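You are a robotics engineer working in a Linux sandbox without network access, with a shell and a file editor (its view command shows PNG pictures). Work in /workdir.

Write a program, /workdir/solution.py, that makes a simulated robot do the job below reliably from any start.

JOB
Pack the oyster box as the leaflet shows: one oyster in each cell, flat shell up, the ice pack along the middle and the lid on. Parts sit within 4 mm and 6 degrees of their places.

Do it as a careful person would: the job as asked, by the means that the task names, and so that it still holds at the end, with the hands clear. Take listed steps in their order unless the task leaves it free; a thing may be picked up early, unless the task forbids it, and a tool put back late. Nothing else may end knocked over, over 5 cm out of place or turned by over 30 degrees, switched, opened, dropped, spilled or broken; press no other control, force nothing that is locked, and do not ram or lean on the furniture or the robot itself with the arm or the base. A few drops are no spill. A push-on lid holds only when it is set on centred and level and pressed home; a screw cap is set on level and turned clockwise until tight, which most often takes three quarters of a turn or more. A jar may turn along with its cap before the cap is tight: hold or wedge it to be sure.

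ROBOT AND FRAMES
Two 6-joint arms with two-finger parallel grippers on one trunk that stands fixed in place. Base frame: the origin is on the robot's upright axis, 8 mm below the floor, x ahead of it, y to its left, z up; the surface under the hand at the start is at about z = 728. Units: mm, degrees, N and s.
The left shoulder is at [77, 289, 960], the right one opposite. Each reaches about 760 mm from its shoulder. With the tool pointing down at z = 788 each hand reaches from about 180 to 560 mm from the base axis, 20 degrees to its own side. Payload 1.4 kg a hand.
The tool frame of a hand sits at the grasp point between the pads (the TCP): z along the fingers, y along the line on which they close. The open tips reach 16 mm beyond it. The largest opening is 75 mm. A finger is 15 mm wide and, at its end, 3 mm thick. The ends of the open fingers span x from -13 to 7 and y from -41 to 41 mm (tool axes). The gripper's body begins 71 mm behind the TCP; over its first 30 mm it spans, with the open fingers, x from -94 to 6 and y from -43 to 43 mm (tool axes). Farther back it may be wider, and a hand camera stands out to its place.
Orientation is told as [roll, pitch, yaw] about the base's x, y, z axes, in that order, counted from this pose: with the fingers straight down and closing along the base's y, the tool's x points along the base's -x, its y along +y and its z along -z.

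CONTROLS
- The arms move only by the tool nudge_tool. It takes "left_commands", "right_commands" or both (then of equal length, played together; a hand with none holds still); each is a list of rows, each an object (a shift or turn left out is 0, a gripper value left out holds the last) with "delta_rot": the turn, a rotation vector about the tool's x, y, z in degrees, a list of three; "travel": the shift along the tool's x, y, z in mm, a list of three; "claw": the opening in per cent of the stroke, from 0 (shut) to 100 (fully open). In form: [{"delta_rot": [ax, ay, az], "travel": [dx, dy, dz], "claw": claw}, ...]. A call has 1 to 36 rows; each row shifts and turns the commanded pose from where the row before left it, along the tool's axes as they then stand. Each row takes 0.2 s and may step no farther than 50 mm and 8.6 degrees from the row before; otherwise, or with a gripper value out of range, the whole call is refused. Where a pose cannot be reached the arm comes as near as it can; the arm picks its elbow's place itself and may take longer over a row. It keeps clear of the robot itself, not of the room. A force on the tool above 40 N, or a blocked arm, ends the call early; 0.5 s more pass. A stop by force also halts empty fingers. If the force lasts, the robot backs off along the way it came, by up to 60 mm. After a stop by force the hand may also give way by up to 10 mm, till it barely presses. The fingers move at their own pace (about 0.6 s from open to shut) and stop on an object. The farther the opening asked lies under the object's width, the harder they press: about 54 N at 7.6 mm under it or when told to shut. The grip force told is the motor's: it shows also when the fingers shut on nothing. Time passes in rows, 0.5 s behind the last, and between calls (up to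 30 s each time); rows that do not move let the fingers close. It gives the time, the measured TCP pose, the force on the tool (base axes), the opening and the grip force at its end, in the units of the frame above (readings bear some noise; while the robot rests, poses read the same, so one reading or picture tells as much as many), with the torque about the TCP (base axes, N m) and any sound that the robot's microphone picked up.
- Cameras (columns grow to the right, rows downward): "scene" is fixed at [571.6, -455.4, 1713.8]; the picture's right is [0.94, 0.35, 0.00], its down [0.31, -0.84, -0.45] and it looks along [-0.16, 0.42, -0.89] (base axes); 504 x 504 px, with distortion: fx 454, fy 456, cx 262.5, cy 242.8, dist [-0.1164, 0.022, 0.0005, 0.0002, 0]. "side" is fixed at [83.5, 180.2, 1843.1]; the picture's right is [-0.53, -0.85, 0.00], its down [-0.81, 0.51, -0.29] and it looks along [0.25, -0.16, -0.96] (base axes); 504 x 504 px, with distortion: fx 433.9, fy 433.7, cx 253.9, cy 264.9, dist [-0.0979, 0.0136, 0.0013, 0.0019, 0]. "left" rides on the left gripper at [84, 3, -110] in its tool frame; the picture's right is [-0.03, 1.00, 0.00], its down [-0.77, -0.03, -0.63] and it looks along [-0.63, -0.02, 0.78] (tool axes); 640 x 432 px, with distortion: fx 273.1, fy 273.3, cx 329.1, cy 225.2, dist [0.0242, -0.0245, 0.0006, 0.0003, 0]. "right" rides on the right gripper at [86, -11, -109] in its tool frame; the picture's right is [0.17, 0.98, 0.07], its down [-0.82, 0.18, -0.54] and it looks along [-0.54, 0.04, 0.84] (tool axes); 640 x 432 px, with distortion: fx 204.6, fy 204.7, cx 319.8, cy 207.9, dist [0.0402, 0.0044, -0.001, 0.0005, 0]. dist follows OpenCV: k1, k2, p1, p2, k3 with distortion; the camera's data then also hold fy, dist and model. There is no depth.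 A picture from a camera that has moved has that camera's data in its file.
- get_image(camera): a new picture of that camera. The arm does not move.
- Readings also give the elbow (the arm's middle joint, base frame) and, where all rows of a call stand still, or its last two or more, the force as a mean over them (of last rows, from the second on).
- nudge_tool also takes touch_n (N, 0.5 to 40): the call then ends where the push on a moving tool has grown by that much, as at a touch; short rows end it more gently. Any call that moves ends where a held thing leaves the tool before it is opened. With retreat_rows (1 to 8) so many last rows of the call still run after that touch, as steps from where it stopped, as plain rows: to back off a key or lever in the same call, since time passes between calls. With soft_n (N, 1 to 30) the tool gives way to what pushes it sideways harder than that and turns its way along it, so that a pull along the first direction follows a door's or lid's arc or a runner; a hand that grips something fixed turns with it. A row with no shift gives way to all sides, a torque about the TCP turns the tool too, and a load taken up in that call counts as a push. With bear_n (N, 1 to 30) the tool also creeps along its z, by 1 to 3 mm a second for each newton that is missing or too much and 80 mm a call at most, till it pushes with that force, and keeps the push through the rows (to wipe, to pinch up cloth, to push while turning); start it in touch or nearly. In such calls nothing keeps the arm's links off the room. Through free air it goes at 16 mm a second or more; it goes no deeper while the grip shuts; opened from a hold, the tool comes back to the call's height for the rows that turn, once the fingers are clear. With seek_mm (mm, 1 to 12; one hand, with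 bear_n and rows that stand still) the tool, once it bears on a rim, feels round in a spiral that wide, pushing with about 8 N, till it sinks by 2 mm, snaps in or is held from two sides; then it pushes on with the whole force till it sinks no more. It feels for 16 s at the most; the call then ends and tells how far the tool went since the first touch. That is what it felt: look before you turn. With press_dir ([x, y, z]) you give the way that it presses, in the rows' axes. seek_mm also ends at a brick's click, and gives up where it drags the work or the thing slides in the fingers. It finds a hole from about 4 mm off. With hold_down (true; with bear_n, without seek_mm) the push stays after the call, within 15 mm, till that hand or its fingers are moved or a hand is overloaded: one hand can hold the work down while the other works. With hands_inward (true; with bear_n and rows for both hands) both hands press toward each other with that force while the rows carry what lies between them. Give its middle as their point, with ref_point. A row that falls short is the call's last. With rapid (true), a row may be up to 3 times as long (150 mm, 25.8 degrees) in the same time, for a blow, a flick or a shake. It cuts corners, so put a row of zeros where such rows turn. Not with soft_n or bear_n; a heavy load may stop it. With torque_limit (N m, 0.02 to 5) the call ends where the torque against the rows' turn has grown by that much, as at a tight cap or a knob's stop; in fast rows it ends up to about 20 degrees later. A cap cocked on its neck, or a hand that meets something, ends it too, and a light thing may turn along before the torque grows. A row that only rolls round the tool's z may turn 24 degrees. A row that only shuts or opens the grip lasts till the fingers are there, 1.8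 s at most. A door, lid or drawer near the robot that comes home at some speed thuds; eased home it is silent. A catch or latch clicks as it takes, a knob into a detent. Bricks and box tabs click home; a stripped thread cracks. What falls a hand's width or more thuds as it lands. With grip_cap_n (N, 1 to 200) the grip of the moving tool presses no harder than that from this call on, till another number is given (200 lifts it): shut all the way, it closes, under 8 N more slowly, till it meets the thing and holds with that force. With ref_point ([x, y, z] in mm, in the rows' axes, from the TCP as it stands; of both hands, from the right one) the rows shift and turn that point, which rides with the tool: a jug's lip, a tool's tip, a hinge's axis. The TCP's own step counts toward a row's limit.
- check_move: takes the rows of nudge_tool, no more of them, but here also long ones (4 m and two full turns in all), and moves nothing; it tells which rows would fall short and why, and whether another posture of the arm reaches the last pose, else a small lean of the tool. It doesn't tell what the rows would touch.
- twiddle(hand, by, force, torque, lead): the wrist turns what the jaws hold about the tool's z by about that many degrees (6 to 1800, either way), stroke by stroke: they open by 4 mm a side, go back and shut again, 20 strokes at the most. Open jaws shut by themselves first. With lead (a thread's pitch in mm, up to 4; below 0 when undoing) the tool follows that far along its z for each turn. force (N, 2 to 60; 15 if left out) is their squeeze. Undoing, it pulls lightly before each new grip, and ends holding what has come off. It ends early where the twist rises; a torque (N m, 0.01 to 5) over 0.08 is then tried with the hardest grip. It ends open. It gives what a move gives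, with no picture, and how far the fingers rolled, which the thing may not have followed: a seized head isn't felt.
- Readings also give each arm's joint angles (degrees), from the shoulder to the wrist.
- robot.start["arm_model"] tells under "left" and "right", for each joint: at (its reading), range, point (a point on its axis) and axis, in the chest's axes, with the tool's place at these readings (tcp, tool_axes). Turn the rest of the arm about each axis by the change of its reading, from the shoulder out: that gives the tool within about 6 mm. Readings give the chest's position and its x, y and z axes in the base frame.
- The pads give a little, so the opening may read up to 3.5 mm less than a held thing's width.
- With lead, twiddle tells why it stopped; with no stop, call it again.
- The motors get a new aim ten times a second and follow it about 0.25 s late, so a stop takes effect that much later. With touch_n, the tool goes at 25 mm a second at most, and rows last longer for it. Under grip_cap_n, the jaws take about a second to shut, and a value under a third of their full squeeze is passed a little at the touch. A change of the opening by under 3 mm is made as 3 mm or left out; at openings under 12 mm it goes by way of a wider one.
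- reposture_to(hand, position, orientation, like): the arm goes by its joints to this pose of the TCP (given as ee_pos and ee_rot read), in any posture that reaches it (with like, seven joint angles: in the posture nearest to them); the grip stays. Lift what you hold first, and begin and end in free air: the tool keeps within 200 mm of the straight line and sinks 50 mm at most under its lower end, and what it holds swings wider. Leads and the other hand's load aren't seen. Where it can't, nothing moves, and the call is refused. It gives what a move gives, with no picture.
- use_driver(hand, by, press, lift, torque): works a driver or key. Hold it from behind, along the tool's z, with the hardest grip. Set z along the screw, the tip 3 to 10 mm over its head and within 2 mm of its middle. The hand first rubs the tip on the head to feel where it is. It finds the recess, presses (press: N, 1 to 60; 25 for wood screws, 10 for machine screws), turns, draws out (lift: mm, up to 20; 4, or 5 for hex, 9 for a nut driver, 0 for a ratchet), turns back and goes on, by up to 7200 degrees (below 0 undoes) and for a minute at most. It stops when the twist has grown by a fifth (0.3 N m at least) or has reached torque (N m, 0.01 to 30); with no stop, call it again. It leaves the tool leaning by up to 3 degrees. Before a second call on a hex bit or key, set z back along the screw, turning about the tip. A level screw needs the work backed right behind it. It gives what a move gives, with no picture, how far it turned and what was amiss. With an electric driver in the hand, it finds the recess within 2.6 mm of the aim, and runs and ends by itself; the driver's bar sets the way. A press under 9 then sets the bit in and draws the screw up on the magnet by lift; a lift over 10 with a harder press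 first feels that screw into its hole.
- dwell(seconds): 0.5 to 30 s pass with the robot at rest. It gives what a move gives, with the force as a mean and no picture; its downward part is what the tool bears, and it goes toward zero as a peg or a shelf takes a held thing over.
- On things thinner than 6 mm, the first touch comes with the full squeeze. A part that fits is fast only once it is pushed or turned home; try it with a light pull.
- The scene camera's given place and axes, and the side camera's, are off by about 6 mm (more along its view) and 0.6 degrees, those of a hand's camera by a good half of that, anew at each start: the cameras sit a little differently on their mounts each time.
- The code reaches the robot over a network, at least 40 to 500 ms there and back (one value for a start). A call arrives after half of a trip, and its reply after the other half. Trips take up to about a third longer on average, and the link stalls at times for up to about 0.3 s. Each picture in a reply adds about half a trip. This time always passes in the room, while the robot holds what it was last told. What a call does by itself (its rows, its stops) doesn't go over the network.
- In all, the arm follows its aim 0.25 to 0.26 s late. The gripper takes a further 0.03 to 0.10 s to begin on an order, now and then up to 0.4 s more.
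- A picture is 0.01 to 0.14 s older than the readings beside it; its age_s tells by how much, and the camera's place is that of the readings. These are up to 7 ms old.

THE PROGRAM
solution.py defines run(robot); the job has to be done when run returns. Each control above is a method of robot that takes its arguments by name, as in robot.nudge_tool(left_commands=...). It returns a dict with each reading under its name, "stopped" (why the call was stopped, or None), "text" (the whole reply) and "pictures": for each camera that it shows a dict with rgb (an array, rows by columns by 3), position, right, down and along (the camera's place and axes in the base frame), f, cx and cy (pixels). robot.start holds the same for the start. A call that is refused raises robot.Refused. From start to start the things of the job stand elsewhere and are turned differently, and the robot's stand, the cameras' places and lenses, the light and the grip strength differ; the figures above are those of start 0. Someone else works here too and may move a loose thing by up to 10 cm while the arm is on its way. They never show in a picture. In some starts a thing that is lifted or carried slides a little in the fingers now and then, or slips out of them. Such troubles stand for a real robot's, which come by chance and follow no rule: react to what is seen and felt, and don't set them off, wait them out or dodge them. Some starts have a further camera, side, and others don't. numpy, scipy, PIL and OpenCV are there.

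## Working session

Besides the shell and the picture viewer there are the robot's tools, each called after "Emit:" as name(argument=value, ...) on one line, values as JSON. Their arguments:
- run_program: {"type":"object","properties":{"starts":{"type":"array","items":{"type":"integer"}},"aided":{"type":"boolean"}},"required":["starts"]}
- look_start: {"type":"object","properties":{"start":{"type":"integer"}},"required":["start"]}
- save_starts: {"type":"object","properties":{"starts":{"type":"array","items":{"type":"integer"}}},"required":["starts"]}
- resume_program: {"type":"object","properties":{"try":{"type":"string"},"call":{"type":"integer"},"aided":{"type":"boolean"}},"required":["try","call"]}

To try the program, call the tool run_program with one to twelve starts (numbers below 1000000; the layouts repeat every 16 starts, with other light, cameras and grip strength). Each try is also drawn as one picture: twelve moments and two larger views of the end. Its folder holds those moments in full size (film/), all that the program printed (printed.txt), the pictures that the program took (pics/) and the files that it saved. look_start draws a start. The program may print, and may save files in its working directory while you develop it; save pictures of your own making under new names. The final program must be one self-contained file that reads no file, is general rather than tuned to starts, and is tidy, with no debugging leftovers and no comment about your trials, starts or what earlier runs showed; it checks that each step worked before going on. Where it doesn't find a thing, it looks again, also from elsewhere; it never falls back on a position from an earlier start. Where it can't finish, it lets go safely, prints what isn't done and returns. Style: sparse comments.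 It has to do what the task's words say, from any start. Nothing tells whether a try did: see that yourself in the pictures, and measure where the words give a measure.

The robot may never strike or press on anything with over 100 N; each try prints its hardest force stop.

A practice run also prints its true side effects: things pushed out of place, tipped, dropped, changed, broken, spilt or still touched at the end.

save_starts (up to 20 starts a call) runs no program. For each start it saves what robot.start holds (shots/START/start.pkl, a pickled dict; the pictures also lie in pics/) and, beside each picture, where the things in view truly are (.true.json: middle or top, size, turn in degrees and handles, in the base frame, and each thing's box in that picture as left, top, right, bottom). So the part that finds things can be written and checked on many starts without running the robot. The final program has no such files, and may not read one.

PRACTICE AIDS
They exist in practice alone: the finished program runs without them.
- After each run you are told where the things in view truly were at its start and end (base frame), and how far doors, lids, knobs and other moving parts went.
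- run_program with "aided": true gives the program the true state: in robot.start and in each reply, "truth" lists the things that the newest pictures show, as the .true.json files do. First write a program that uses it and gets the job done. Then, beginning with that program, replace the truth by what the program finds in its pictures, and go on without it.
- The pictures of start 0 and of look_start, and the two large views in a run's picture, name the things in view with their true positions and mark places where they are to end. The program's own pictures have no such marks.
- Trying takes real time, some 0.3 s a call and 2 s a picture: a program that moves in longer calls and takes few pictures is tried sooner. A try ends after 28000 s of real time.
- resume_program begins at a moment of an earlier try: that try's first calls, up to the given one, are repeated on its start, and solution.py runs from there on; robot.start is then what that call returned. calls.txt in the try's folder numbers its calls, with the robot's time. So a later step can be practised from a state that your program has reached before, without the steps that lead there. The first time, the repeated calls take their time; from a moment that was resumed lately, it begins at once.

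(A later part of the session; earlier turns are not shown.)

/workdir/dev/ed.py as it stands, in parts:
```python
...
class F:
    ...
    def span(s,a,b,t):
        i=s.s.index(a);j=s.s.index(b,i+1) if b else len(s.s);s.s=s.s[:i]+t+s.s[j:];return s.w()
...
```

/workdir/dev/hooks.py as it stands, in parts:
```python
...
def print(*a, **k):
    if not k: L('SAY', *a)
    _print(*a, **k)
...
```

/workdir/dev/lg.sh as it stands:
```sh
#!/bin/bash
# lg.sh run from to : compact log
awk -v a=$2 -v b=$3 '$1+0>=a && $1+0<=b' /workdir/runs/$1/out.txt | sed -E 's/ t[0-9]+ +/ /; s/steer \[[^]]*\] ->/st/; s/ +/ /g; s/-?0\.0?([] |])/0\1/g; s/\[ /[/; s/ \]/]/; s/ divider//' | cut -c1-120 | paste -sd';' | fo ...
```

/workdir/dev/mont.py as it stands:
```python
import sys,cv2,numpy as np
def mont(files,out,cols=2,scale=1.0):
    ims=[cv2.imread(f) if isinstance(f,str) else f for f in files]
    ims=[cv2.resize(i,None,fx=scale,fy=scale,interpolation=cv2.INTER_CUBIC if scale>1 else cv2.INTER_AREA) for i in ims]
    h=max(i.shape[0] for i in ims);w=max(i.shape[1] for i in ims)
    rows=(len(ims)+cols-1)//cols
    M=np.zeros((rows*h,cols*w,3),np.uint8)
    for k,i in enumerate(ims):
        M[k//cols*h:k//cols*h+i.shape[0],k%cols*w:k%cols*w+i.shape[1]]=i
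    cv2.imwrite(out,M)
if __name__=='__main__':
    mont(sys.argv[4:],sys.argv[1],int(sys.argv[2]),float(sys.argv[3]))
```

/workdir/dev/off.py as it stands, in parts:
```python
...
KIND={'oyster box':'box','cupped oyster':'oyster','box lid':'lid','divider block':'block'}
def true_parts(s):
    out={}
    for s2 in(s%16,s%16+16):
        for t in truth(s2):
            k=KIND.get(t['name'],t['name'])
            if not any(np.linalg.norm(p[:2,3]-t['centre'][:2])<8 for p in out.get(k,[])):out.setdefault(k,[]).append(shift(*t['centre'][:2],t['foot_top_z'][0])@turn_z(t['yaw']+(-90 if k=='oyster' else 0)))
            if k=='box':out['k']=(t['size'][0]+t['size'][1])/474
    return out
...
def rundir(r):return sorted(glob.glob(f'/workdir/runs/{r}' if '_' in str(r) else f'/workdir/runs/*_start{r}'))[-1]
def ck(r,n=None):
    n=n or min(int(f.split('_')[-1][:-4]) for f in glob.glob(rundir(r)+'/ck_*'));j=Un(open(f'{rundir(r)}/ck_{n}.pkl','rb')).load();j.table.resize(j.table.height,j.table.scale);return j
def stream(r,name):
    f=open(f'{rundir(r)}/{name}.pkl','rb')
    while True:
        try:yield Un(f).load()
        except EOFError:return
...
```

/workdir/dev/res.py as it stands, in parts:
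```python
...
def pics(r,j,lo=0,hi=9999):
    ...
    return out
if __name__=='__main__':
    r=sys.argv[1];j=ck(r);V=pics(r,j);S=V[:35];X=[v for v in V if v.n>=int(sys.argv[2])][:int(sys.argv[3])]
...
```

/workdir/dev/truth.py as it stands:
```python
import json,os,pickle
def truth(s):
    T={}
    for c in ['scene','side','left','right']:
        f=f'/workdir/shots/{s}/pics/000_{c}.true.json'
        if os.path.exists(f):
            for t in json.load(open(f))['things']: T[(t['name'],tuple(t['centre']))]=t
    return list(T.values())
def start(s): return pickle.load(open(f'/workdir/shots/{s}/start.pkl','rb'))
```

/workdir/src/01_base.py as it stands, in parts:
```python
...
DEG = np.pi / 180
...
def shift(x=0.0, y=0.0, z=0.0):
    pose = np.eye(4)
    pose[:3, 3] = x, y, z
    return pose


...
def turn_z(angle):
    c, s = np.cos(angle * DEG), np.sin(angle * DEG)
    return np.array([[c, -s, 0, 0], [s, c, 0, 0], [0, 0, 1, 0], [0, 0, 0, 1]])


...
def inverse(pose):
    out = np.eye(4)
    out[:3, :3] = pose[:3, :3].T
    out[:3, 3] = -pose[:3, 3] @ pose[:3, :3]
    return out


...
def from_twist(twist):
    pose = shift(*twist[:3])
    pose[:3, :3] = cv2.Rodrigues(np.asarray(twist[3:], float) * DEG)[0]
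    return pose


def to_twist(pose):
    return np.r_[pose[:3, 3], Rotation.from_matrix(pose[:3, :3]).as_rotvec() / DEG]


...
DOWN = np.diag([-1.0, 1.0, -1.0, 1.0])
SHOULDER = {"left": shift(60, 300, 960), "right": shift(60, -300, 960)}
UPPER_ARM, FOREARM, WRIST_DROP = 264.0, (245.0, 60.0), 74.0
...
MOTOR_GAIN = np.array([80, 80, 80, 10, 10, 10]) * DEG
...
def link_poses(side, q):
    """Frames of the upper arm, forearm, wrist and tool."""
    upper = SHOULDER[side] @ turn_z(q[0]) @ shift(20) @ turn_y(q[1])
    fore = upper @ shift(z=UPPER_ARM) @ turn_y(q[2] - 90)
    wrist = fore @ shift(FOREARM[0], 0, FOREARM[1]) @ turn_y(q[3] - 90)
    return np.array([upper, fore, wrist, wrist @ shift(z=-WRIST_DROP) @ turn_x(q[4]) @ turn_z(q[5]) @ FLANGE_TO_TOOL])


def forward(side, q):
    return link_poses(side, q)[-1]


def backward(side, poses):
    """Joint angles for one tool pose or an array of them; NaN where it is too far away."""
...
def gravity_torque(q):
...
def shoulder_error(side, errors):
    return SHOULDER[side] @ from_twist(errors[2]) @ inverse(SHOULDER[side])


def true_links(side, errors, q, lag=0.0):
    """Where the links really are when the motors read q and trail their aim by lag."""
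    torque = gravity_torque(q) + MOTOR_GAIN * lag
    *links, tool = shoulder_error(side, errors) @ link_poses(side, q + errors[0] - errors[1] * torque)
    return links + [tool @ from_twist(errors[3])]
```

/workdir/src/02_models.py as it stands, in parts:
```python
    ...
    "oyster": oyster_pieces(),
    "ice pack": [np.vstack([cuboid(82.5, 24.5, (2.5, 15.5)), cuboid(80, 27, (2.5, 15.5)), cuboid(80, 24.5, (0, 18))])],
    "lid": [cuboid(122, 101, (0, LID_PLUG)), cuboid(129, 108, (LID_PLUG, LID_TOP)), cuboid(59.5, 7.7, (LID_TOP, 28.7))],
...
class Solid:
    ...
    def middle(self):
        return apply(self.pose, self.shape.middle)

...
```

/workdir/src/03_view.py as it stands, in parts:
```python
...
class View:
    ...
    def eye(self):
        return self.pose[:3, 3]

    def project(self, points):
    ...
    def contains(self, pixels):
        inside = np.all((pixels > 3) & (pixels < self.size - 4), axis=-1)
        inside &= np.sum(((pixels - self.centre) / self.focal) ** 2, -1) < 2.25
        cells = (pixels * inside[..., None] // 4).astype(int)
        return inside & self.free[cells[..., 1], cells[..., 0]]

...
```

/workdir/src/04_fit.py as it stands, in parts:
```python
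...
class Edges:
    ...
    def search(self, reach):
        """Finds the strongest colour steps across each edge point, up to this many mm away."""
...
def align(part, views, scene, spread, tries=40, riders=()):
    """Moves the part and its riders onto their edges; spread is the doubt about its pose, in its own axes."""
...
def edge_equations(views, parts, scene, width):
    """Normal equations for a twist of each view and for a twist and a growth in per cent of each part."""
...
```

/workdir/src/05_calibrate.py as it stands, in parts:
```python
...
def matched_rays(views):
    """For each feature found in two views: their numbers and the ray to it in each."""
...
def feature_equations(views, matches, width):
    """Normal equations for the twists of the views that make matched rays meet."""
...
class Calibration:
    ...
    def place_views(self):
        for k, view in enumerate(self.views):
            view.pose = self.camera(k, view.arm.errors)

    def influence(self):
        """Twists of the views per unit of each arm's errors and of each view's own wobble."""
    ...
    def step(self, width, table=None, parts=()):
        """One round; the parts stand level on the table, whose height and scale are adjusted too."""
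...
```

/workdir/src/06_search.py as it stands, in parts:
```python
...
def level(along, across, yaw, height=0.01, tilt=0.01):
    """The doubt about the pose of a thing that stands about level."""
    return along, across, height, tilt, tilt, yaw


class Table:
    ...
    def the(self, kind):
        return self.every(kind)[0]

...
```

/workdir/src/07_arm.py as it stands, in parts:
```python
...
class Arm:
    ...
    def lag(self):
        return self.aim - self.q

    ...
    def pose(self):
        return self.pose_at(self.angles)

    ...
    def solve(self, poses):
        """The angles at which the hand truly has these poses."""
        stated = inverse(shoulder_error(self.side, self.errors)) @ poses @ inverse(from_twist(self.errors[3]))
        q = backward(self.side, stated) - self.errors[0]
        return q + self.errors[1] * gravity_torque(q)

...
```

```bash
cd /workdir/dev; export OMP_NUM_THREADS=1 OPENBLAS_NUM_THREADS=1; cat > /tmp/a.py <<'E'
import sys;sys.path.insert(0,'/workdir/dev')
from res import *
import re
T={int(l.split()[0]):l for l in open(rundir('020_start44')+'/texts.txt')}
for n,side,fr,path,r,ang,fric,load in stream('020_start44','follow'):
    if side=='right' and path[-1][2]<80 and n<560:
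        g=lambda k:re.search(k+r': (\[.*?\])',T[n])[1]
        print(n,path[-1].round(),(path[-1]-ang).round(1),g('right_contact_force'),g('right_ft_torque'),g('right_ee_pos'),g('right_elbow'),g('chest position'))
E
python3 /tmp/a.py; ./lg.sh 020_start44 286 300
```

```text
68 [ 29.  55.  61.  46.  13. -63.] [-0.  -0.3  0.5 -0.6 -0.2 -0.2] [0.2, 0.4, 0.3] [0.01, 0.03, 0.09] [488.3, 28.5, 838.5] [266.1, -184.0, 1112.1] [0.1, 0.0, 960.0]
70 [ 36.  45.  73.  44. -21. -80.] [ 0.   0.2 -0.1  0.1 -0.4  0.1] [0.7, -0.4, 0.1] [0.05, 0.01, 0.07] [492.7, -14.5, 847.0] [229.1, -180.1, 1145.9] [0.1, 0.0, 960.0]
75 [23. 61. 50. 42. -3. 93.] [ 0.  -0.5  1.2 -1.1 -0.2  0.1] [8.7, 3.3, 1.5] [0.0, 0.04, 0.01] [642.7, -115.1, 842.6] [293.0, -203.1, 1085.0] [0.1, 0.0, 960.0]
77 [ 7. 43. 78. 30. 26. 90.] [-0.   0.7 -1.1  0.8  0.4  0.3] [-1.9, 0.0, -0.3] [-0.03, -0.01, 0.0] [608.1, -195.8, 866.0] [256.0, -273.8, 1155.0] [0.1, 0.0, 960.0]
127 [ 55.  43.  69.  33.  10. -33.] [-0.1 -0.3 -0.1 -0.2  0.3 -0.2] [1.1, 1.4, -0.2] [-0.05, 0.04, -0.01] [333.6, 181.7, 898.1] [174.9, -135.1, 1152.2] [0.1, 0.0, 960.0]
289 [31. 50. 71. 49.  2. 23.] [-0.1 -0.  -0.1  0.1 -0.  -0.2] [3.1, 2.9, -0.7] [-0.01, 0.07, 0.03] [464.8, -69.5, 812.0] [250.0, -185.9, 1130.1] [0.1, 0.0, 960.0]
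301 [28. 46. 78. 46.  2. 24.] [ 0.1 -0.4  0.8 -0.6 -0.1 -0.1] [1.5, -0.1, -0.8] [0.04, 0.03, 0.05] [464.5, -101.2, 812.3] [247.1, -202.1, 1142.1] [0.1, 0.0, 960.0]
303 [28. 48. 79. 43.  3. 24.] [-0.   0.1 -0.2  0.2 -0.  -0.2] [0.5, -0.3, 0.1] [0.02, -0.01, 0.0] [464.4, -99.3, 791.8] [251.9, -200.1, 1136.2] [0.1, 0.0, 960.0]
309 [28. 47. 78. 44.  2. 23.] [ 0.   0.1 -0.1  0.  -0.   0. ] [-0.9, -1.2, -1.2] [0.07, 0.01, 0.0] [463.5, -99.3, 801.2] [249.0, -199.9, 1138.9] [0.1, 0.0, 960.0]
313 [69. 43. 72. 32.  4. 12.] [-0.1 -0.1 -0.1 -0.3 -0.1  0.1] [-0.3, 0.4, 0.0] [-0.07, -0.01, -0.01] [248.2, 205.8, 880.6] [130.0, -113.9, 1154.0] [0.1, 0.0, 960.0]
482 [ 3. 68. 42. 56. 35. 86.] [ 0.   0.3 -1.   0.6  0.4  0.1] [10.0, -0.5, -0.4] [-0.05, 0.03, -0.02] [620.4, -208.2, 796.6] [323.9, -284.2, 1059.0] [0.1, 0.0, 960.0]
484 [ 3. 68. 42. 57. 35. 86.] [-0.1  0.3  0.8 -0.4 -0.1  0.1] [0.4, 0.0, 0.1] [0.02, -0.04, 0.01] [622.4, -207.4, 810.3] [323.0, -283.9, 1063.0] [0.1, 0.0, 960.0]
485 [58. 54. 60. 33. 21. 22.] [ 0.   0.4 -0.8 -0.4  0.2 -0. ] [-3.2, -4.4, -3.2] [0.04, 0.01, -0.01] [329.6, 206.7, 850.3] [184.0, -104.2, 1116.8] [0.1, 0.0, 960.0]
495 [18. 44. 77. 26. -0. 37.] [-0.1 -0.2 -0.1 -0.1  0.2  0. ] [-2.8, -1.4, -0.2] [-0.02, -0.04, 0.05] [586.7, -161.1, 852.5] [254.1, -238.1, 1149.0] [0.1, 0.0, 960.0]
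497 [ 3. 68. 43. 56. 35. 86.] [ 0.  -0.2  0.1  0.   0.3  0.2] [-9.0, 0.2, -0.5] [-0.02, -0.09, 0.0] [621.2, -207.2, 797.4] [323.9, -284.1, 1059.9] [0.1, 0.0, 960.0]
499 [ 3. 68. 42. 57. 35. 86.] [ 0.1  1.  -0.3 -0.  -0.1  0. ] [7.5, 0.1, 1.2] [0.0, 0.1, 0.01] [621.1, -207.2, 811.4] [322.0, -283.8, 1065.9] [0.1, 0.0, 960.0]
508 [13. 51. 64. 37. 16. 81.] [-0.   0.  -0.3  0.1  0.1  0. ] [-3.1, -0.1, -1.5] [-0.04, -0.01, -0.01] [626.5, -168.2, 854.2] [279.9, -251.0, 1126.1] [0.1, 0.0, 960.0]
514 [ 25.  66.  42.  43. -16.  72.] [-0.1 -0.3  0.1 -0.1 -0.1  0.3] [-2.7, -2.2, -1.8] [0.0, -0.03, -0.03] [646.1, -115.6, 847.4] [296.1, -187.0, 1065.9] [0.1, 0.0, 960.0]
520 [66. 43. 77. 18. -5. 20.] [ 0.   0.  -0.9 -0.  -0.   0.1] [-1.8, -2.8, -1.0] [-0.01, 0.02, -0.03] [317.8, 203.5, 871.7] [142.0, -118.0, 1154.0] [0.1, 0.0, 960.0]
528 [11. 45. 76. 31. 21. 93.] [-0.2  0.3 -0.1  0.3  0.2 -0. ] [1.7, -0.2, 0.7] [0.0, 0.05, -0.04] [610.7, -171.2, 857.7] [262.0, -259.1, 1146.9] [0.1, 0.0, 960.0]
530 [ 5. 57. 54. 38. 31. 82.] [ 0.1  0.2 -0.5  0.4  0.3 -0.1] [-7.7, 0.0, -1.4] [-0.03, -0.08, -0.03] [665.3, -205.3, 864.9] [300.1, -280.9, 1105.2] [0.1, 0.0, 960.0]
532 [22. 57. 52. 48. -2. 93.] [ 0.  -0.4  0.6 -0.4 -0.6 -0.2] [1.2, 0.8, -1.0] [0.04, 0.03, 0.04] [622.4, -127.2, 856.1] [286.0, -210.1, 1100.8] [0.1, 0.0, 960.0]
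534 [ 4. 55. 60. 49. 34. 58.] [-0.1 -0.1  0.3  0.2  0.2  0.1] [2.6, -0.4, -0.3] [0.03, -0.02, -0.02] [583.7, -196.6, 838.1] [293.9, -282.1, 1113.1] [0.1, 0.0, 960.0]
536 [24. 54. 56. 39. -9. 81.] [ 0.   0.2 -0.1 -0.1 -0.3 -0.1] [-6.6, -3.1, -2.1] [0.06, -0.06, 0.0] [634.1, -122.0, 890.0] [271.9, -207.1, 1118.0] [0.1, 0.0, 960.0]
538 [10. 48. 74. 27. 25. 88.] [ 0.1  0.  -0.1 -0.   0.2 -0.1] [1.9, 0.2, -0.5] [0.02, 0.02, -0.01] [626.1, -171.8, 847.2] [274.1, -263.0, 1136.1] [0.1, 0.0, 960.0]
549 [ 27.  65.  42.  71. -16. 106.] [ 0.1  0.1 -0.2  0.1 -0.1 -0.2] [-4.5, -3.4, -1.3] [0.02, 0.01, 0.04] [570.7, -136.8, 834.3] [291.0, -181.9, 1072.0] [0.1, 0.0, 960.0]
552 [  9.  66.  38.  47.  17. -26.] [ 0.1 -0.5  0.4  0.  -0.2 -0.2] [10.4, 2.4, 1.8] [-0.02, 0.03, 0.02] [635.6, -140.4, 851.0] [317.8, -259.0, 1066.2] [0.1, 0.0, 960.0]
554 [ 5. 67. 40. 50. 33.  5.] [ 0.2 -0.1 -1.3  0.7  0.3  0.3] [-4.3, -0.6, -2.6] [-0.03, 0.01, 0.03] [607.8, -169.6, 833.0] [321.1, -279.9, 1065.2] [0.1, 0.0, 960.0]
558 [ 17.  66.  32.  63.  11. 106.] [-0.1  1.2 -1.4  1.   0.  -0. ] [-10.4, -2.2, -1.8] [0.0, -0.05, -0.04] [642.2, -131.0, 875.4] [307.1, -224.0, 1074.0] [0.1, 0.0, 960.0]
286 gap 75.0 -> 74.8 F 0;287 align#92 box 0.96 797 [0.1 0.5 -1.3 0 0 0.2];287 align#93 oyster 1.88 100 [-0.7 -0.1 -0.1 0 0.1 -0.1];287 ck;287 MISFIT 0.51 oyster [-1.4 1.4 -0.2 0 0.1 -0.6];287 MISFIT 0.41 oyster [1.3 -1. -0.2 0 0.2 -0.3];287 MISFIT 0.24 oyster [-0.7 0.6 -0.1 0 0.1 0];287 GRIP right oyster [461. -77. 744.] x-8 p-5 r0 to [300 -20 744.];290 align#94 oyster 0.45 51 [4.9 -5.1 0.7 0 0 1.4];290 SAY Trying again: the oyster is not where it was.;290 ck;290 RECOVER oyster;296 SEARCH box [342. 250 732.] 0.95 1410;296 LOCATED box [342. 250 732.];300 SEARCH oyster [459. -107. 744.] 1.91 100;300 LOCATED oyster [459.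 -107. 744.];300 ck;300 MISFIT 0.51 oyster [-1.4 1.4 -0.2 0 0.1 -0.6];300 MISFIT 0.41 oyster [1.3 -1. -0.2 0 0.2 -0.3];300 MISFIT 0.24 oyster [-0.7 0.6 -0.1 0 0.1 0];300 GRIP right oyster [459. -107. 744.] x-8 p-5 r0 to [300 -20 744.]
```

View /workdir/runs/020_start44/film.png

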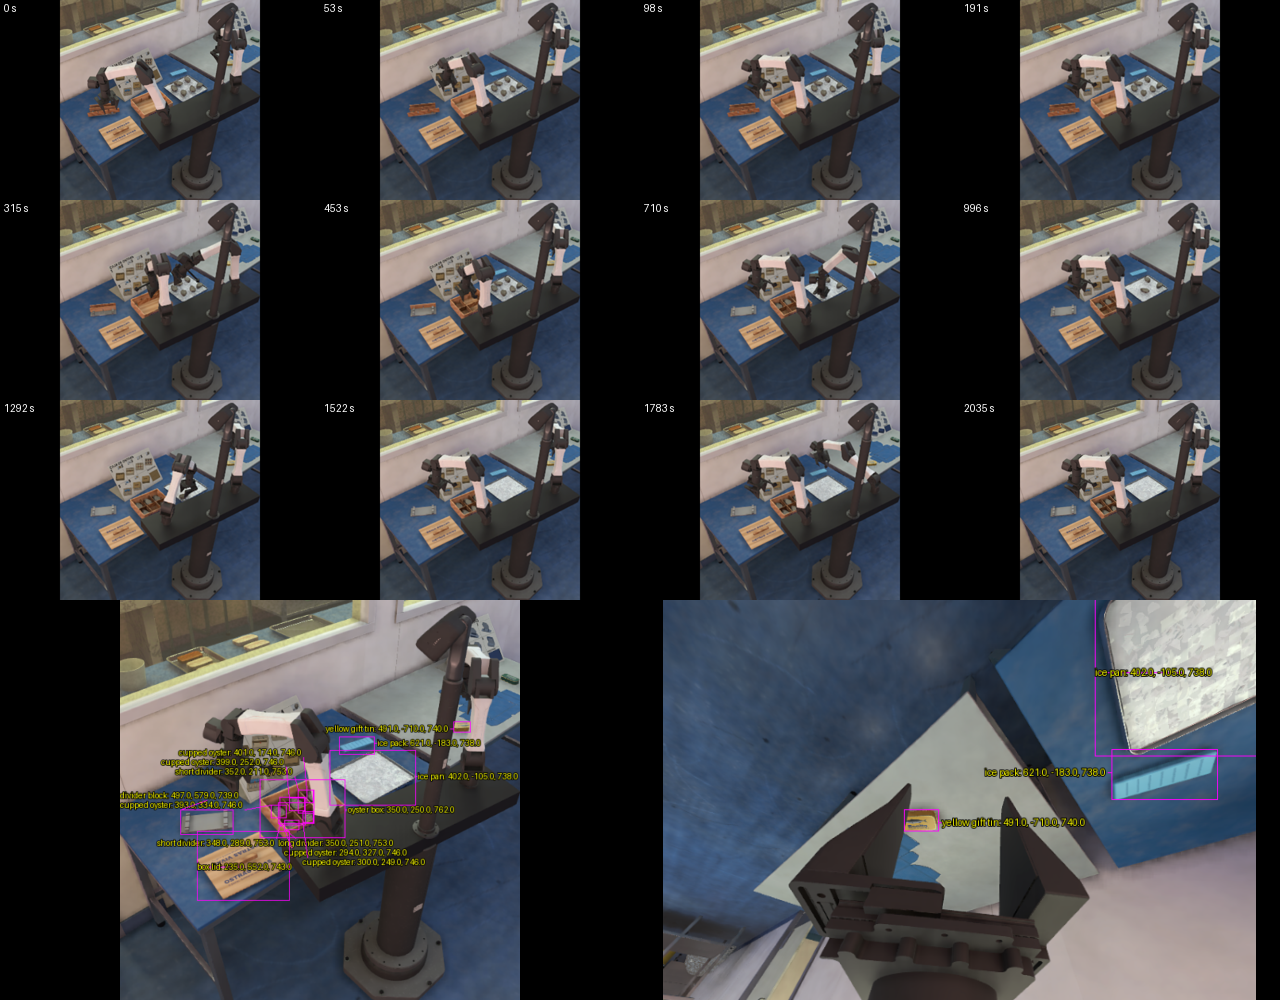

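```bash
cd /workdir/dev; export OMP_NUM_THREADS=1 OPENBLAS_NUM_THREADS=1; cat > res2.py <<'E'
from res import *
def gauge(r,j):
    A,B=[],[];seen=[]
    for m,tt in stream(r,'truth'):
        if m<78:seen+=tt
    for p in j.table.parts:
        ts=[t for t in seen if KIND.get(t['name'],t['name'])==p.kind and p.kind in('box','lid','ice pack','oyster')]
        if ts:
            t=min(ts,key=lambda t:np.hypot(*(p.pose[:2,3]-t['centre'][:2])));A.append(p.pose[:3,3]);B.append([*t['centre'][:2],t['foot_top_z'][0]])
    A,B=np.array(A),np.array(B);a,b=A-A.mean(0),B-B.mean(0);yaw=np.arctan2((a[:,0]*b[:,1]-a[:,1]*b[:,0]).sum(),(a[:,:2]*b[:,:2]).sum())/DEG
    return shift(*B.mean(0))@turn_z(yaw)@shift(*-A.mean(0))
if __name__=='__main__':
    r='020_start44';j=ck(r);G=gauge(r,j);print(to_twist(G))
    for a in j.arms:print(to_twist(inverse(SHOULDER[a.side])@G@shoulder_error(a.side,a.errors)@SHOULDER[a.side]))
    V=pics(r,j);S=V[:35];t=j.table;ice=t.the('ice pack')
    X=[v for v in V if v.n>=530 and v.arm.side=='right' and v.contains(v.project(ice.middle[None]))[0] and v.q[0]<40][:34]
    V=S+X;P0=[v.pose for v in V];loose=[v.arm.side=='right' and v.q[2]<75 for v in V]
    for v,l in zip(V,loose):
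        if l:tw=copy(ice);f=align(tw,[v],[],level(12,12,2,8,.01),300);v.pose=ice.pose@inverse(tw.pose)@v.pose
    M=matched_rays(V)
    for w in (12,8,4,3,2,1,1,1):
        A,b=feature_equations(V,M,w);A2,b2=edge_equations(V,[ice],[],1.5);A+=A2[:-7,:-7];b+=b2[:-7]
        now=np.concatenate([to_twist(inverse(p)@v.pose) for p,v in zip(P0,V)]);sp=np.concatenate([np.repeat([20,6] if l else[.5,.1],3) for l in loose])
        d=np.linalg.solve(A+np.diag(sp**-2.),b-now/sp**2).reshape(-1,6)
        for v,t in zip(V,d):v.pose=v.pose@from_twist(t)
    for k,(v,p) in sorted(enumerate(zip(V,P0)),key=lambda e:-e[1][0].q[2]):
        if v.arm.side=='left' or v.q[2]>100:continue
        a=v.arm;h=v.pose@inverse(a.mount);h0=p@inverse(a.mount);E=inverse(from_twist(a.errors[3]))
        print(((M[0]==k)|(M[1]==k)).sum(),v.q.round(),'tcp',(h-h0)[:3,3].round(),to_twist(h@inverse(h0))[3:].round(1),'e',(backward(a.side,G@h@E)-v.q).round(1),'vs read',(G@h-forward(a.side,v.q))[:3,3].round())
E
python3 res2.py
```

```text
[ 9.08 -1.1  -4.58  0.    0.    0.38]
[-3.02 -0.57 -3.95 -0.15 -0.82  0.21]
[21.42 -1.1  -5.19 -0.15 -0.34  0.34]
272 [ 11.  39.  98.   2.  23. 103.] tcp [-0. -1.  1.] [-0.  0.  0.] e [-0.5  4.3 -6.7  8.3 -0.2 -1.8] vs read [  2.  -7. -20.]
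255 [ 20.  32.  95.  35. -23. -92.] tcp [-0.  0. -0.] [0. 0. 0.] e [-0.9  4.3 -5.6  6.3 -0.1 -1.4] vs read [  0.  -6. -10.]
223 [30. 37. 92. 51. 37. 67.] tcp [ 0. -0. -0.] [-0.  0.  0.] e [-1.4  4.4 -6.2  8.1 -0.9 -0.6] vs read [  2. -14.  -3.]
527 [ 27.  33.  89.  52. -19.   4.] tcp [-0. -0. -0.] [-0.  0.  0.] e [-1.2  4.2 -5.5  6.1 -0.4 -1.1] vs read [ 0. -9. -1.]
354 [ -2.  29.  88.  78.   2. -98.] tcp [-0. -1.  0.] [-0.1 -0.  -0.1] e [ 0.1  4.7 -6.4  6.4 -0.5 -2.6] vs read [ 3. -0.  2.]
409 [ 21.  41.  88.  15.   3. 106.] tcp [ 0. -1.  0.] [-0.1 -0.   0. ] e [-0.9  4.5 -6.7  8.  -0.  -1.4] vs read [  2. -11. -18.]
397 [37. 28. 88. 64. -0. 63.] tcp [ 0. -0.  0.] [-0. -0. -0.] e [-1.7  3.8 -4.7  5.9 -0.8 -0.7] vs read [  3. -15.  -0.]
361 [15. 40. 88. 12. 14. 92.] tcp [ 0. -1.  0.] [-0.1 -0.  -0. ] e [-0.6  4.7 -7.1  8.2 -0.1 -1.7] vs read [  1.  -8. -20.]
16 [ 4. 32. 88. 75.  1. 86.] tcp [-0.  0.  0.] [0. 0. 0.] e [-0.1  4.8 -6.7  6.7 -0.5 -2.3] vs read [ 1. -3.  4.]
42 [ 15.  39.  86.  32. -27. -64.] tcp [-0. -1.  0.] [-0.  -0.  -0.1] e [-0.7  4.6 -6.7  7.1 -0.2 -1.6] vs read [ -1.  -5. -10.]
246 [ 35.  16.  86.  78.   0. -35.] tcp [ 0. -0.  0.] [ 0. -0. -0.] e [-1.8  3.7 -3.8  5.1 -0.8 -0.7] vs read [  2. -12.   0.]
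450 [ 19.  37.  86.  24.   2. 103.] tcp [-0. -0.  0.] [-0.  -0.   0.1] e [-0.8  4.6 -6.6  7.6 -0.  -1.5] vs read [  1.  -9. -17.]
140 [14. 40. 85. 25. 19. 36.] tcp [ 0. -1.  0.] [-0.  -0.  -0.1] e [-0.6  4.8 -7.2  8.3 -0.3 -1.7] vs read [ -3.  -8. -12.]
804 [ 32.  25.  85.  52.  -7. -21.] tcp [-0.  0. -0.] [0.  0.  0.1] e [-1.3  4.1 -4.8  5.9 -0.1 -0.9] vs read [ -1. -11.  -7.]
301 [ 30.  30.  85.  74.   1. -95.] tcp [ 0. -0.  0.] [-0.  -0.1  0. ] e [-1.4  4.3 -5.5  6.2 -1.  -1.1] vs read [  4. -10.  -1.]
50 [ 17.  43.  82.  21. -19. -48.] tcp [ 0. -0.  0.] [-0.  -0.1 -0. ] e [-0.6  4.9 -7.4  7.9 -0.  -1.7] vs read [ -1.  -5. -14.]
461 [ 17.  45.  79.  25.  13. 103.] tcp [-0. -1.  1.] [-0.1  0.   0. ] e [-0.7  4.9 -7.8  8.8 -0.2 -1.5] vs read [ -0. -10. -17.]
387 [ 7. 42. 79. 29. 26. 90.] tcp [-0. -0.  0.] [-0. -0.  0.] e [-0.3  5.3 -8.2  8.8 -0.4 -2. ] vs read [ -1.  -6. -16.]
135 [18. 44. 77. 26. -0. 37.] tcp [-0. -1.  0.] [-0. -0. -0.] e [-0.7  5.1 -7.9  8.4 -0.1 -1.7] vs read [ -3.  -8. -14.]
371 [11. 45. 76. 31. 21. 93.] tcp [-1. -0.  0.] [-0.   0.   0.1] e [-0.4  5.3 -8.5  9.1 -0.3 -1.8] vs read [ -2.  -7. -15.]
96 [  9.  48.  74.  20.   4. -41.] tcp [-1.  0.  1.] [-0.2 -0.5 -0.1] e [-0.1  4.8 -7.5  8.1 -0.5 -2.1] vs read [ -3.  -2. -14.]
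250 [ 7. 48. 74. 22. 28. 80.] tcp [-2. -1.  1.] [-0.1 -0.4  0.1] e [-0.2  4.7 -7.5  8.4 -0.5 -1.9] vs read [ -3.  -5. -17.]
266 [10. 48. 74. 27. 25. 88.] tcp [-2. -1.  1.] [-0.1 -0.4  0.1] e [-0.3  4.6 -7.4  8.3 -0.5 -1.8] vs read [ -4.  -7. -16.]
35 [   5.   46.   74.   29.    0. -100.] tcp [ 1. -3.  1.] [0.6 0.8 0.2] e [ -0.6   6.7 -11.5  11.2   0.6  -1.8] vs read [  3.  -4. -14.]
484 [ 35.  45.  73.  44. -21. -80.] tcp [ 0. -1.  0.] [0.  0.2 0. ] e [-1.5  4.5 -6.7  7.2  0.  -0.7] vs read [  2. -13. -10.]
101 [ 13.  49.  72.  24. -20.   7.] tcp [-2. -2.  0.] [ 0.3 -0.6  0.1] e [-0.7  4.4 -6.6  7.   0.3 -1.7] vs read [ -4.  -6. -13.]
293 [13. 51. 64. 37. 16. 81.] tcp [-5.  4.  1.] [-0.2  0.1  0.6] e [ 0.1  5.2 -8.5  9.2 -0.5 -1.8] vs read [ -7.  -3. -14.]
286 [  7.  54.  61.  33.   9. -23.] tcp [-7.  6.  1.] [-0.2  0.4  0.7] e [ 0.6  5.8 -9.9 10.3 -0.4 -2.1] vs read [ -9.   4. -12.]
437 [ 29.  55.  61.  46.  13. -62.] tcp [-5.  2.  0.] [-0.   0.3  0.2] e [-0.7  5.7 -9.4  9.8 -0.3 -1.5] vs read [-3. -8. -9.]
142 [ 4. 55. 59. 49. 34. 58.] tcp [-10.   5.   1.] [-0.1 -0.2  0.6] e [ 0.6  3.9 -6.3  7.9 -0.7 -2.3] vs read [-13.   1.  -8.]
303 [24. 53. 56. 39. -9. 81.] tcp [-7.  5.  1.] [0.2 0.  0.8] e [-0.2  4.7 -7.5  8.3  0.2 -1.5] vs read [ -6.  -5. -15.]
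127 [ 18.  58.  55.  32. -18.  32.] tcp [-8.  8.  0.] [-0.1  0.2  0.8] e [ 0.4  5.3 -8.9  9.4 -0.1 -2. ] vs read [-10.   2. -14.]
35 [   3.   58.   55.   40.   10. -104.] tcp [-8. 10. -1.] [0.1 1.1 1.3] e [  0.9   7.5 -13.4  12.6  -0.1  -2. ] vs read [ -6.   9. -15.]
211 [ 5. 57. 54. 37. 30. 82.] tcp [-11.   9.   1.] [-0.2 -0.2  1. ] e [ 0.9  4.3 -7.1  8.5 -0.6 -2.1] vs read [-12.   5. -16.]
312 [ 19.  57.  54.  42. -13.  -9.] tcp [-9.  8.  0.] [-0.1  0.3  0.7] e [ 0.4  5.6 -9.4  9.6 -0.2 -2. ] vs read [-11.   1. -11.]
444 [14. 55. 52. 49. 15. 99.] tcp [-12.  10.  -0.] [-0.3  0.1  1.1] e [ 0.8  4.9 -7.9  8.9 -0.6 -1.9] vs read [-13.   2. -15.]
425 [22. 58. 51. 49. -2. 93.] tcp [-11.   9.  -1.] [-0.2  0.3  1.2] e [ 0.5  5.2 -8.5  9.2 -0.3 -1.6] vs read [-11.  -2. -13.]
443 [23. 62. 49. 44. -3. 93.] tcp [-13.  10.  -1.] [-0.3  0.1  1.1] e [ 0.7  5.  -7.9  8.8 -0.5 -1.8] vs read [-13.   0. -16.]
76 [10. 61. 46. 41. 13. 54.] tcp [-14.  14.   1.] [-0.2  0.1  1.5] e [ 1.4  4.5 -7.4  8.8 -0.5 -2.1] vs read [-17.   9. -15.]
116 [ 15.  62.  45.  53. -30. -31.] tcp [-13.  10.  -0.] [0.  0.3 1. ] e [ 0.9  5.  -8.3  8.9 -0.1 -2.1] vs read [-14.   6.  -9.]
40 [ 3. 68. 43. 56. 35. 86.] tcp [-17.  14.  -0.] [0.1 0.6 1.8] e [ 1.5  5.6 -9.8 10.6 -0.4 -1.9] vs read [-19.  10. -10.]
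68 [ 4. 68. 43. 56. 35. 86.] tcp [-16.  14.   0.] [0.  1.  1.8] e [  1.5   7.1 -13.   12.7  -0.5  -1.9] vs read [-18.  10.  -9.]
79 [ 27.  65.  43.  71. -16. 106.] tcp [-15.  10.   0.] [0.2 0.2 1.5] e [ 0.6  3.7 -5.9  7.3 -0.2 -1.4] vs read [-12.  -1.  -4.]
123 [ 26.  66.  41.  44. -16.  71.] tcp [-19.  -4.  -2.] [-0.2 -0.9  1.5] e [-0.4 -1.8  6.1  0.  -0.2 -0.2] vs read [-18. -14. -16.]
333 [ 4. 67. 41. 50. 33.  4.] tcp [-18.  15.  -1.] [-0.1  0.2  1.6] e [ 1.7  4.5 -7.4  8.8 -0.7 -2.4] vs read [-20.  13.  -9.]
442 [  9.  66.  38.  46.  17. -26.] tcp [-19.  17.  -1.] [-0.3  0.3  1.6] e [ 1.8  5.  -8.4  9.4 -0.8 -2.4] vs read [-21.  14. -13.]
470 [ 17.  64.  33.  62.  11. 106.] tcp [-28.  -3.  -2.] [-0.2 -1.9  2.1] e [ 0.  -6.8 15.3 -4.2 -0.7 -0. ] vs read [-28. -12. -15.]
```

```bash
cd /workdir/dev; export OMP_NUM_THREADS=1 OPENBLAS_NUM_THREADS=1; ls -d ../runs/* | xargs -n1 basename | tr '\n' ' '; cat > /tmp/a.py <<'E'
import sys;sys.path.insert(0,'/workdir/dev')
from res2 import *
D={}
for d in sorted(glob.glob('/workdir/runs/0[12]*')):
    r=os.path.basename(d)
    if not os.path.exists(d+'/views.pkl'):continue
    try:j=ck(r);G=gauge(r,j)
    except Exception as e:continue
    for a in j.arms:
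        S=to_twist(inverse(SHOULDER[a.side])@G@shoulder_error(a.side,a.errors)@SHOULDER[a.side]);e=a.errors.copy();e[2]=S;D[r.split('_')[1],a.side]=e
pickle.dump(D,open('/tmp/errs.pkl','wb'))
for k,e in D.items():
    s=1 if k[1]=='left' else -1;q=np.array([-20*s,20,100,60,0,0.])
    print(k[0][5:],k[1][0],e[0].round(1),e[2].round(1),(true_links(k[1],e,q)[-1]-forward(k[1],q))[:3,3].round())
E
python3 /tmp/a.py
```

```text
002_start6 004_start0 004_start4 004_start6 004_start8 005_start15 005_start9 006_start6 007_start16 007_start17 007_start18 007_start19 007_start20 007_start21 007_start22 007_start23 008_start24 008_start25 008_start26 008_start27 008_start28 008_start29 008_start30 008_start31 009_start24 009_start26 010_start24 010_start27 011_start27 012_start32 012_start35 012_start40 012_start41 013_start40 014_start40 015_start32 015_start40 016_start32 016_start35 016_start40 016_start41 017_start33 017_start36 017_start37 017_start39 017_start43 017_start45 018_start38 018_start39 018_start42 018_start43 019_start38 019_start42 020_start38 020_start42 020_start43 020_start44 020_start46 020_start47 33 l [ 0.1  0.1 -0.8  3.2  1.4  2.5] [11.1  3.1 -2.6 -0.1 -0.8 -0.4] [-0.  8.  2.]
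33 r [ 0.3  1.  -0.8  0.4  0.  -0.2] [-1.3 -0.9  1.6 -0.2 -0.8 -0.3] [-2. -1.  2.]
36 l [ 0.3  0.7 -0.6  2.8  1.5  0.3] [ 9.4  1.2 -2.2 -0.  -0.7 -0.7] [0. 7. 1.]
36 r [ 0.2  0.9 -0.8 -2.2  1.8 -0.8] [-11.1  -3.9   2.3  -0.2  -0.9  -0.7] [-3.  2.  0.]
37 l [-0.5 -0.3  0.6 -3.2  2.6  0.8] [-10.7  -1.9  -0.8  -0.3  -1.   -0.2] [-0. -2. -1.]
37 r [ 0.2 -0.3  0.2 -1.4 -1.1 -1. ] [-2.8  0.8 -2.1 -0.  -0.7  0. ] [ 2.  1. -1.]
39 l [ 0.1 -0.3 -0.1 -2.9 -0.2  0.4] [-11.6  -1.   -1.9   0.2  -0.8   0.2] [-1. -4. -0.]
39 r [-0.2  0.7 -0.1 -2.6  0.6  3.8] [-7.7  1.6  4.  -0.1 -0.8  0.1] [1. 3. 2.]
43 l [ 0.4  0.2 -0.9  3.  -0.2  2.9] [21.  10.6 -3.9 -0.1 -0.7 -1.1] [9. 8. 2.]
43 r [ 0.2  1.  -0.3 -2.5 -0.2  2.5] [-9.4  9.1  1.6 -0.1 -1.1 -1.1] [3. 5. 1.]
45 l [-0.4  0.5 -0.  -2.4  0.9  2.5] [-10.2   1.3  -3.8  -0.1  -1.4   0.1] [-1. -2. -1.]
45 r [ 0.1  0.5 -0.4  0.7  0.  -3. ] [ 1.4 -3.7 -2.7 -0.2 -0.8  0.2] [-2. -1. -1.]
38 l [ 0.1 -0.2  0.4  1.2  0.1  1. ] [ 7.7  0.5 -4.6 -0.1 -0.9 -0.1] [ 0.  4. -0.]
38 r [ 0.4  0.6 -0.6 -1.6 -1.8  3.9] [-7.6  5.   1.3 -0.1 -0.9  0. ] [2. 2. 2.]
42 l [ 0.3  0.2  0.4 -1.3 -2.4 -1.1] [ 6.9  6.9 -1.1  0.1 -0.8 -0.2] [ 7.  2. -2.]
42 r [-0.6  0.6 -0.3  1.4  2.2 -4.9] [ 8.2 -1.9 -1.8 -0.5 -0.7 -0.4] [ 0. -0. -0.]
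44 l [-0.7 -0.2  0.1 -0.7  1.4  2.1] [-3.  -0.6 -3.9 -0.1 -0.8  0.2] [-1. -1. -0.]
44 r [-0.1 -0.3  0.   5.  -0.3 -2.6] [21.4 -1.1 -5.2 -0.1 -0.3  0.3] [-0. -8.  2.]
46 l [ 0.4  0.3 -0.1  0.5 -1.9 -5.8] [ 2.8 -2.6 -3.4  0.2 -1.1  0.2] [1. 2. 0.]
46 r [-0.3 -0.2  0.  -0.   1.2 -1.3] [ 0.9 -1.8 -1.4 -0.2 -0.5 -0. ] [-2. -1.  0.]
47 l [ 0.  -0.7  0.4 -1.3 -1.4  0.9] [-4.4  2.5 -4.9  0.1 -0.7  0.2] [-1. -1. -1.]
47 r [-0.1  0.5 -0.1 -0.1 -0.4  3.4] [-0.5  2.8 -3.9  0.  -1.3  0.2] [ 1. -0. -1.]
```

```bash
cd /workdir/dev; export OMP_NUM_THREADS=1 OPENBLAS_NUM_THREADS=1; sed -i "s/p.kind in('box','lid','ice pack','oyster')/p.kind in('lid','ice pack','oyster')/" res2.py; python3 /tmp/a.py >/dev/null; cat > /tmp/b.py <<'E'
import sys;sys.path.insert(0,'/workdir/dev')
from off import *
D=pickle.load(open('/tmp/errs.pkl','rb'))
R=[]
for x in (250,300,350,400,450):
  for y in (60,120,200,300):
    for z in (800,900,990):
      for yaw in (0,):
        es=[]
        for k,e in D.items():
            s=1 if k[1]=='left' else -1;q=backward(k[1],shift(x,y*s,z)@DOWN)
            es.append((true_links(k[1],e,q)[-1]-forward(k[1],q))[:3,3]*(1,s,1))
        es=np.array(es)
        if not np.isnan(es).any():R.append((np.linalg.norm(es.std(0)),x,y,z,es.mean(0),es.std(0)))
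for r in sorted(R,key=lambda r:r[0])[:6]:print(r)
E=np.array([e*([[1 if k[1]=='left' else -1,1,1,1,1,1]]+[[1]*6]*3) for k,e in D.items()]);print(E.mean(0),E.std(0),sep='\n')
print(np.std(E[:,0,0]+E[:,2,5]*[1 if k[1]=='left' else -1 for k in D]))
E
python3 /tmp/b.py
```

```text
(np.float64(1.6718536255388792), 400, 300, 800, array([0.01, 0.64, 0.55]), array([0.72, 1.14, 0.99]))
(np.float64(1.69709029696094), 450, 300, 800, array([-0.21,  0.63,  0.38]), array([0.82, 1.19, 0.89]))
(np.float64(1.7580553557187013), 450, 300, 900, array([-0.6 ,  0.5 ,  0.38]), array([0.85, 1.21, 0.95]))
(np.float64(1.7684789070855953), 350, 300, 800, array([0.25, 0.65, 0.62]), array([0.68, 1.19, 1.12]))
(np.float64(1.784785323563053), 400, 300, 900, array([-0.54,  0.51,  0.54]), array([0.72, 1.21, 1.1 ]))
(np.float64(1.9379051017737658), 350, 300, 900, array([-0.47,  0.52,  0.59]), array([0.66, 1.29, 1.28]))
[[-0.01  0.25 -0.17 -0.18  0.17  0.27]
 [ 0.31  0.04  0.04  0.58  0.67  0.55]
 [-0.59  0.12 -1.82 -0.1  -0.85 -0.01]
 [ 0.63  0.08 -0.57 -0.01 -0.06 -0.01]]
[[0.32 0.48 0.42 2.19 1.33 2.62]
 [0.05 0.02 0.02 0.09 0.1  0.02]
 [8.61 2.77 2.47 0.15 0.23 0.29]
 [0.53 0.31 0.9  0.13 0.18 0.05]]
0.3681681227393016
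```

```bash
cd /workdir/dev; export OMP_NUM_THREADS=1 OPENBLAS_NUM_THREADS=1; cp -r ../src old/src_020; cat ed.py; sed -n 1,58p ../src/01_base.py; grep -n "shoulder_error" ../src/*.py
```

```text
"""small editing helper"""
import glob
class F:
    def __init__(s,n):s.p=glob.glob(f'/workdir/src/{n:02d}_*.py')[0] if isinstance(n,int) else '/workdir/dev/'+n;s.s=open(s.p).read()
    def r(s,a,b,n=1):
        assert s.s.count(a)==n or(n==0 and a in s.s),(s.p,a,s.s.count(a));s.s=s.s.replace(a,b);return s.w()
    def span(s,a,b,t):
        i=s.s.index(a);j=s.s.index(b,i+1) if b else len(s.s);s.s=s.s[:i]+t+s.s[j:];return s.w()
    def w(s):open(s.p,'w').write(s.s);return s
"""Packs the oyster box: long divider, short dividers, six oysters, ice pack, lid.

Poses are 4 x 4 matrices in the base frame; lengths are in mm and angles in degrees.
"""
import itertools
from collections import namedtuple
from copy import copy
from functools import lru_cache

import cv2
import numpy as np
from scipy.linalg import block_diag
from scipy.ndimage import gaussian_filter, gaussian_filter1d
from scipy.optimize import linear_sum_assignment
from scipy.sparse import csr_matrix
from scipy.spatial import ConvexHull
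from scipy.spatial.transform import Rotation

DEG = np.pi / 180
UP = np.array([0.0, 0.0, 1.0])


class Trouble(Exception):
    """A step did not work out; the things have to be looked at afresh."""


# ---------------------------------------------------------------- geometry

def shift(x=0.0, y=0.0, z=0.0):
    pose = np.eye(4)
    pose[:3, 3] = x, y, z
    return pose


def turn_x(angle):
    c, s = np.cos(angle * DEG), np.sin(angle * DEG)
    return np.array([[1, 0, 0, 0], [0, c, -s, 0], [0, s, c, 0], [0, 0, 0, 1]])


def turn_y(angle):
    c, s = np.cos(angle * DEG), np.sin(angle * DEG)
    return np.array([[c, 0, s, 0], [0, 1, 0, 0], [-s, 0, c, 0], [0, 0, 0, 1]])


def turn_z(angle):
    c, s = np.cos(angle * DEG), np.sin(angle * DEG)
    return np.array([[c, -s, 0, 0], [s, c, 0, 0], [0, 0, 1, 0], [0, 0, 0, 1]])


def raised(pose, height):
    return shift(z=height) @ pose


def inverse(pose):
    out = np.eye(4)
    out[:3, :3] = pose[:3, :3].T
    out[:3, 3] = -pose[:3, 3] @ pose[:3, :3]
    return out
../src/01_base.py:228:def shoulder_error(side, errors):
../src/01_base.py:235:    *links, tool = shoulder_error(side, errors) @ link_poses(side, q + errors[0] - errors[1] * torque)
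../src/07_arm.py:56:        stated = inverse(shoulder_error(self.side, self.errors)) @ poses @ inverse(from_twist(self.errors[3]))
```

```bash
cd /workdir/dev; export OMP_NUM_THREADS=1 OPENBLAS_NUM_THREADS=1; python3 - <<'E'
from ed import F
F(1).span("# Rows: joint zero errors",None,'''# Rows: joint zero errors, give per N m, error at the shoulder, error at the tool.
ERROR_MEAN = np.array([[0] * 6, [0.31, 0.04, 0.04, 0.58, 0.65, 0.55], [0, 0, 0, 0, -0.8, 0], [0] * 6])
ERROR_SPREAD = np.array([[2.2, 0.7, 0.7, 3, 1.5, 3], [0.08, 0.03, 0.04, 0.15, 0.2, 0.15],
                         [15, 8, 8, 0.5, 0.6, 3], [4, 3, 4, 0.4, 0.4, 0.4]])
MID_POSTURE = backward("left", shift(400, 300, 800) @ DOWN)
ELBOW_PLAY = 0.15


def faded(side, error, q):
    """The error at the shoulder, in the base frame. Only part of it shows where the elbow is nearly straight."""
    heading, shoulder, bend = np.moveaxis(q[..., :3] - (0, 0, 14), -1, 0) * DEG
    x, y, z = error[:3, 3] @ error[:3, :3]
    outward = np.sin(shoulder + bend / 2) * (x * np.cos(heading) + y * np.sin(heading)) + np.cos(shoulder + bend / 2) * z
    limit = 2 * UPPER_ARM * (np.cos((bend - np.copysign(ELBOW_PLAY, outward)) / 2) - np.cos(bend / 2))
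    share = (np.abs(limit) / np.maximum(np.abs(limit), np.abs(outward)))[..., None, None]
    change = SHOULDER[side] @ error @ inverse(SHOULDER[side]) - np.eye(4)
    return np.eye(4) + share * change + share * (share - 1) / 2 * (change @ change)


def true_links(side, errors, q, lag=0.0):
    """Where the links really are when the motors read q and trail their aim by lag."""
    q = q + errors[0] - errors[1] * (gravity_torque(q) + MOTOR_GAIN * lag)
    *links, tool = faded(side, from_twist(errors[2]), q) @ link_poses(side, q)
    return links + [tool @ from_twist(errors[3])]
''')
F(7).r('''        stated = inverse(shoulder_error(self.side, self.errors)) @ poses @ inverse(from_twist(self.errors[3]))
        q = backward(self.side, stated) - self.errors[0]
''','''        poses = poses @ inverse(from_twist(self.errors[3]))
        stated = faded(self.side, inverse(from_twist(self.errors[2])), backward(self.side, poses)) @ poses
        q = backward(self.side, stated) - self.errors[0]
''')
F(5).r('''class Calibration:
''','''def balance_matrix():
    """Weighs errors by how far they move the hand in the middle of its reach, where the readings are nearly right."""
    misses = [true_links("left", nudge, MID_POSTURE)[-1] - forward("left", MID_POSTURE)
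              for nudge in 0.01 * np.eye(24).reshape(24, 4, 6)]
    rows = np.vstack([np.array(misses)[:, :3, 3].T * 100 / 1.2, (np.eye(24)[0] + np.eye(24)[17]) / 0.4])
    return rows.T @ rows


class Calibration:
''').r('''        change = np.linalg.solve(influence.T @ matrix @ influence + np.diag(spread ** -2),
                                 influence.T @ vector - now / spread ** 2)
''','''        matrix, vector = influence.T @ matrix @ influence + np.diag(spread ** -2), influence.T @ vector - now / spread ** 2
        matrix[:48, :48] += self.balance
        vector[:48] -= self.balance @ np.ravel([arm.errors for arm in self.arms])
        change = np.linalg.solve(matrix, vector)
''').r('''        self.wobble = np.zeros((len(views), 6))
''','''        self.wobble, self.balance = np.zeros((len(views), 6)), block_diag(*[balance_matrix()] * 2)
''')
E
cat > t_far.py <<'E'
"""calibrate with all pictures of a run that differ enough; print what is left"""
from res2 import *
import off
r=sys.argv[1];j=ck(r);V=pics(r,j);S=V[:35];X=[]
for v in V[35:]:
    if v.q[2]<75 and all(np.abs(v.q-w.q).max()>8 for w in X) and len(X)<30 and v.n>int(sys.argv[2]):X.append(v)
V=S+X;c=Calibration(j.arms,V)
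for play in map(float,sys.argv[3:]):
    off.ELBOW_PLAY=play
    for a in j.arms:a.errors=ERROR_MEAN.astype(float)
    c.wobble*=0;c.place_views()
    for w in (20,12,8,8,4,4,2,2,1,1,.7,.5,.5):c.step(w)
    A,b=feature_equations(V,c.matches,.5)
    print(play,'info %.0f'%np.diag(A).reshape(-1,6)[:,3:].sum(),'wobble',np.sqrt((c.wobble**2).mean(0)).round(3),'far',np.sqrt((c.wobble[35:]**2).mean(0)).round(3))
    for a in j.arms:print('  ',a.errors[0].round(1),a.errors[2].round(1))
E
python3 t_far.py 020_start44 530 0.12 0.135 0.15 0.165 0.18 1
```

```text
0.12 info 63801 wobble [0.07 0.09 0.05 0.02 0.02 0.01] far [0.06 0.1  0.04 0.02 0.01 0.01]
   [-0.1  0.1 -0.1 -1.   1.4  2. ] [-5.3 -1.  -5.3 -0.1 -1.4 -0.2]
   [ 2.9  0.3 -0.4  4.9 -0.2 -2.5] [17.9 -1.2 -6.8 -0.  -1.  -2.8]
0.135 info 64103 wobble [0.07 0.09 0.05 0.02 0.02 0.01] far [0.05 0.09 0.03 0.02 0.01 0.01]
   [-0.1  0.1 -0.  -1.   1.4  2. ] [-4.7 -1.3 -4.2 -0.1 -1.2 -0.2]
   [ 2.9  0.3 -0.2  4.7 -0.2 -2.5] [19.4 -1.5 -5.3  0.  -0.8 -2.7]
0.15 info 64209 wobble [0.07 0.09 0.05 0.02 0.02 0.01] far [0.05 0.09 0.04 0.02 0.01 0.01]
   [-0.1  0.1 -0.  -1.   1.4  2. ] [-4.1 -1.6 -3.2 -0.1 -1.  -0.1]
   [ 2.9  0.2 -0.   4.6 -0.2 -2.5] [20.9 -1.8 -3.6  0.  -0.6 -2.7]
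0.165 info 64119 wobble [0.07 0.09 0.06 0.02 0.02 0.01] far [0.06 0.09 0.04 0.02 0.01 0.01]
   [-0.   0.1 -0.  -1.   1.4  2. ] [-3.5 -1.9 -2.2 -0.1 -0.8 -0.1]
   [ 2.9  0.1  0.1  4.5 -0.2 -2.5] [22.4 -2.1 -1.9 -0.  -0.4 -2.6]
0.18 info 63868 wobble [0.08 0.09 0.06 0.02 0.02 0.01] far [0.06 0.08 0.05 0.02 0.01 0.01]
   [-0.   0.1 -0.  -1.   1.4  2. ] [-2.9 -2.2 -1.2 -0.1 -0.7 -0.1]
   [ 2.9  0.1  0.2  4.4 -0.3 -2.6] [23.8 -2.3 -0.2 -0.  -0.2 -2.5]
1.0 info 47400 wobble [0.07 0.1  0.05 0.02 0.01 0.02] far [0.04 0.11 0.03 0.02 0.01 0.02]
   [-0.1  0.1  0.  -1.1  1.4  2. ] [-2.  -1.1 -0.2 -0.2 -0.5 -0.1]
   [ 1.1  0.1  0.1  4.4 -0.4 -2.6] [24.4 -2.4  1.2 -0.  -0.  -0.7]
```

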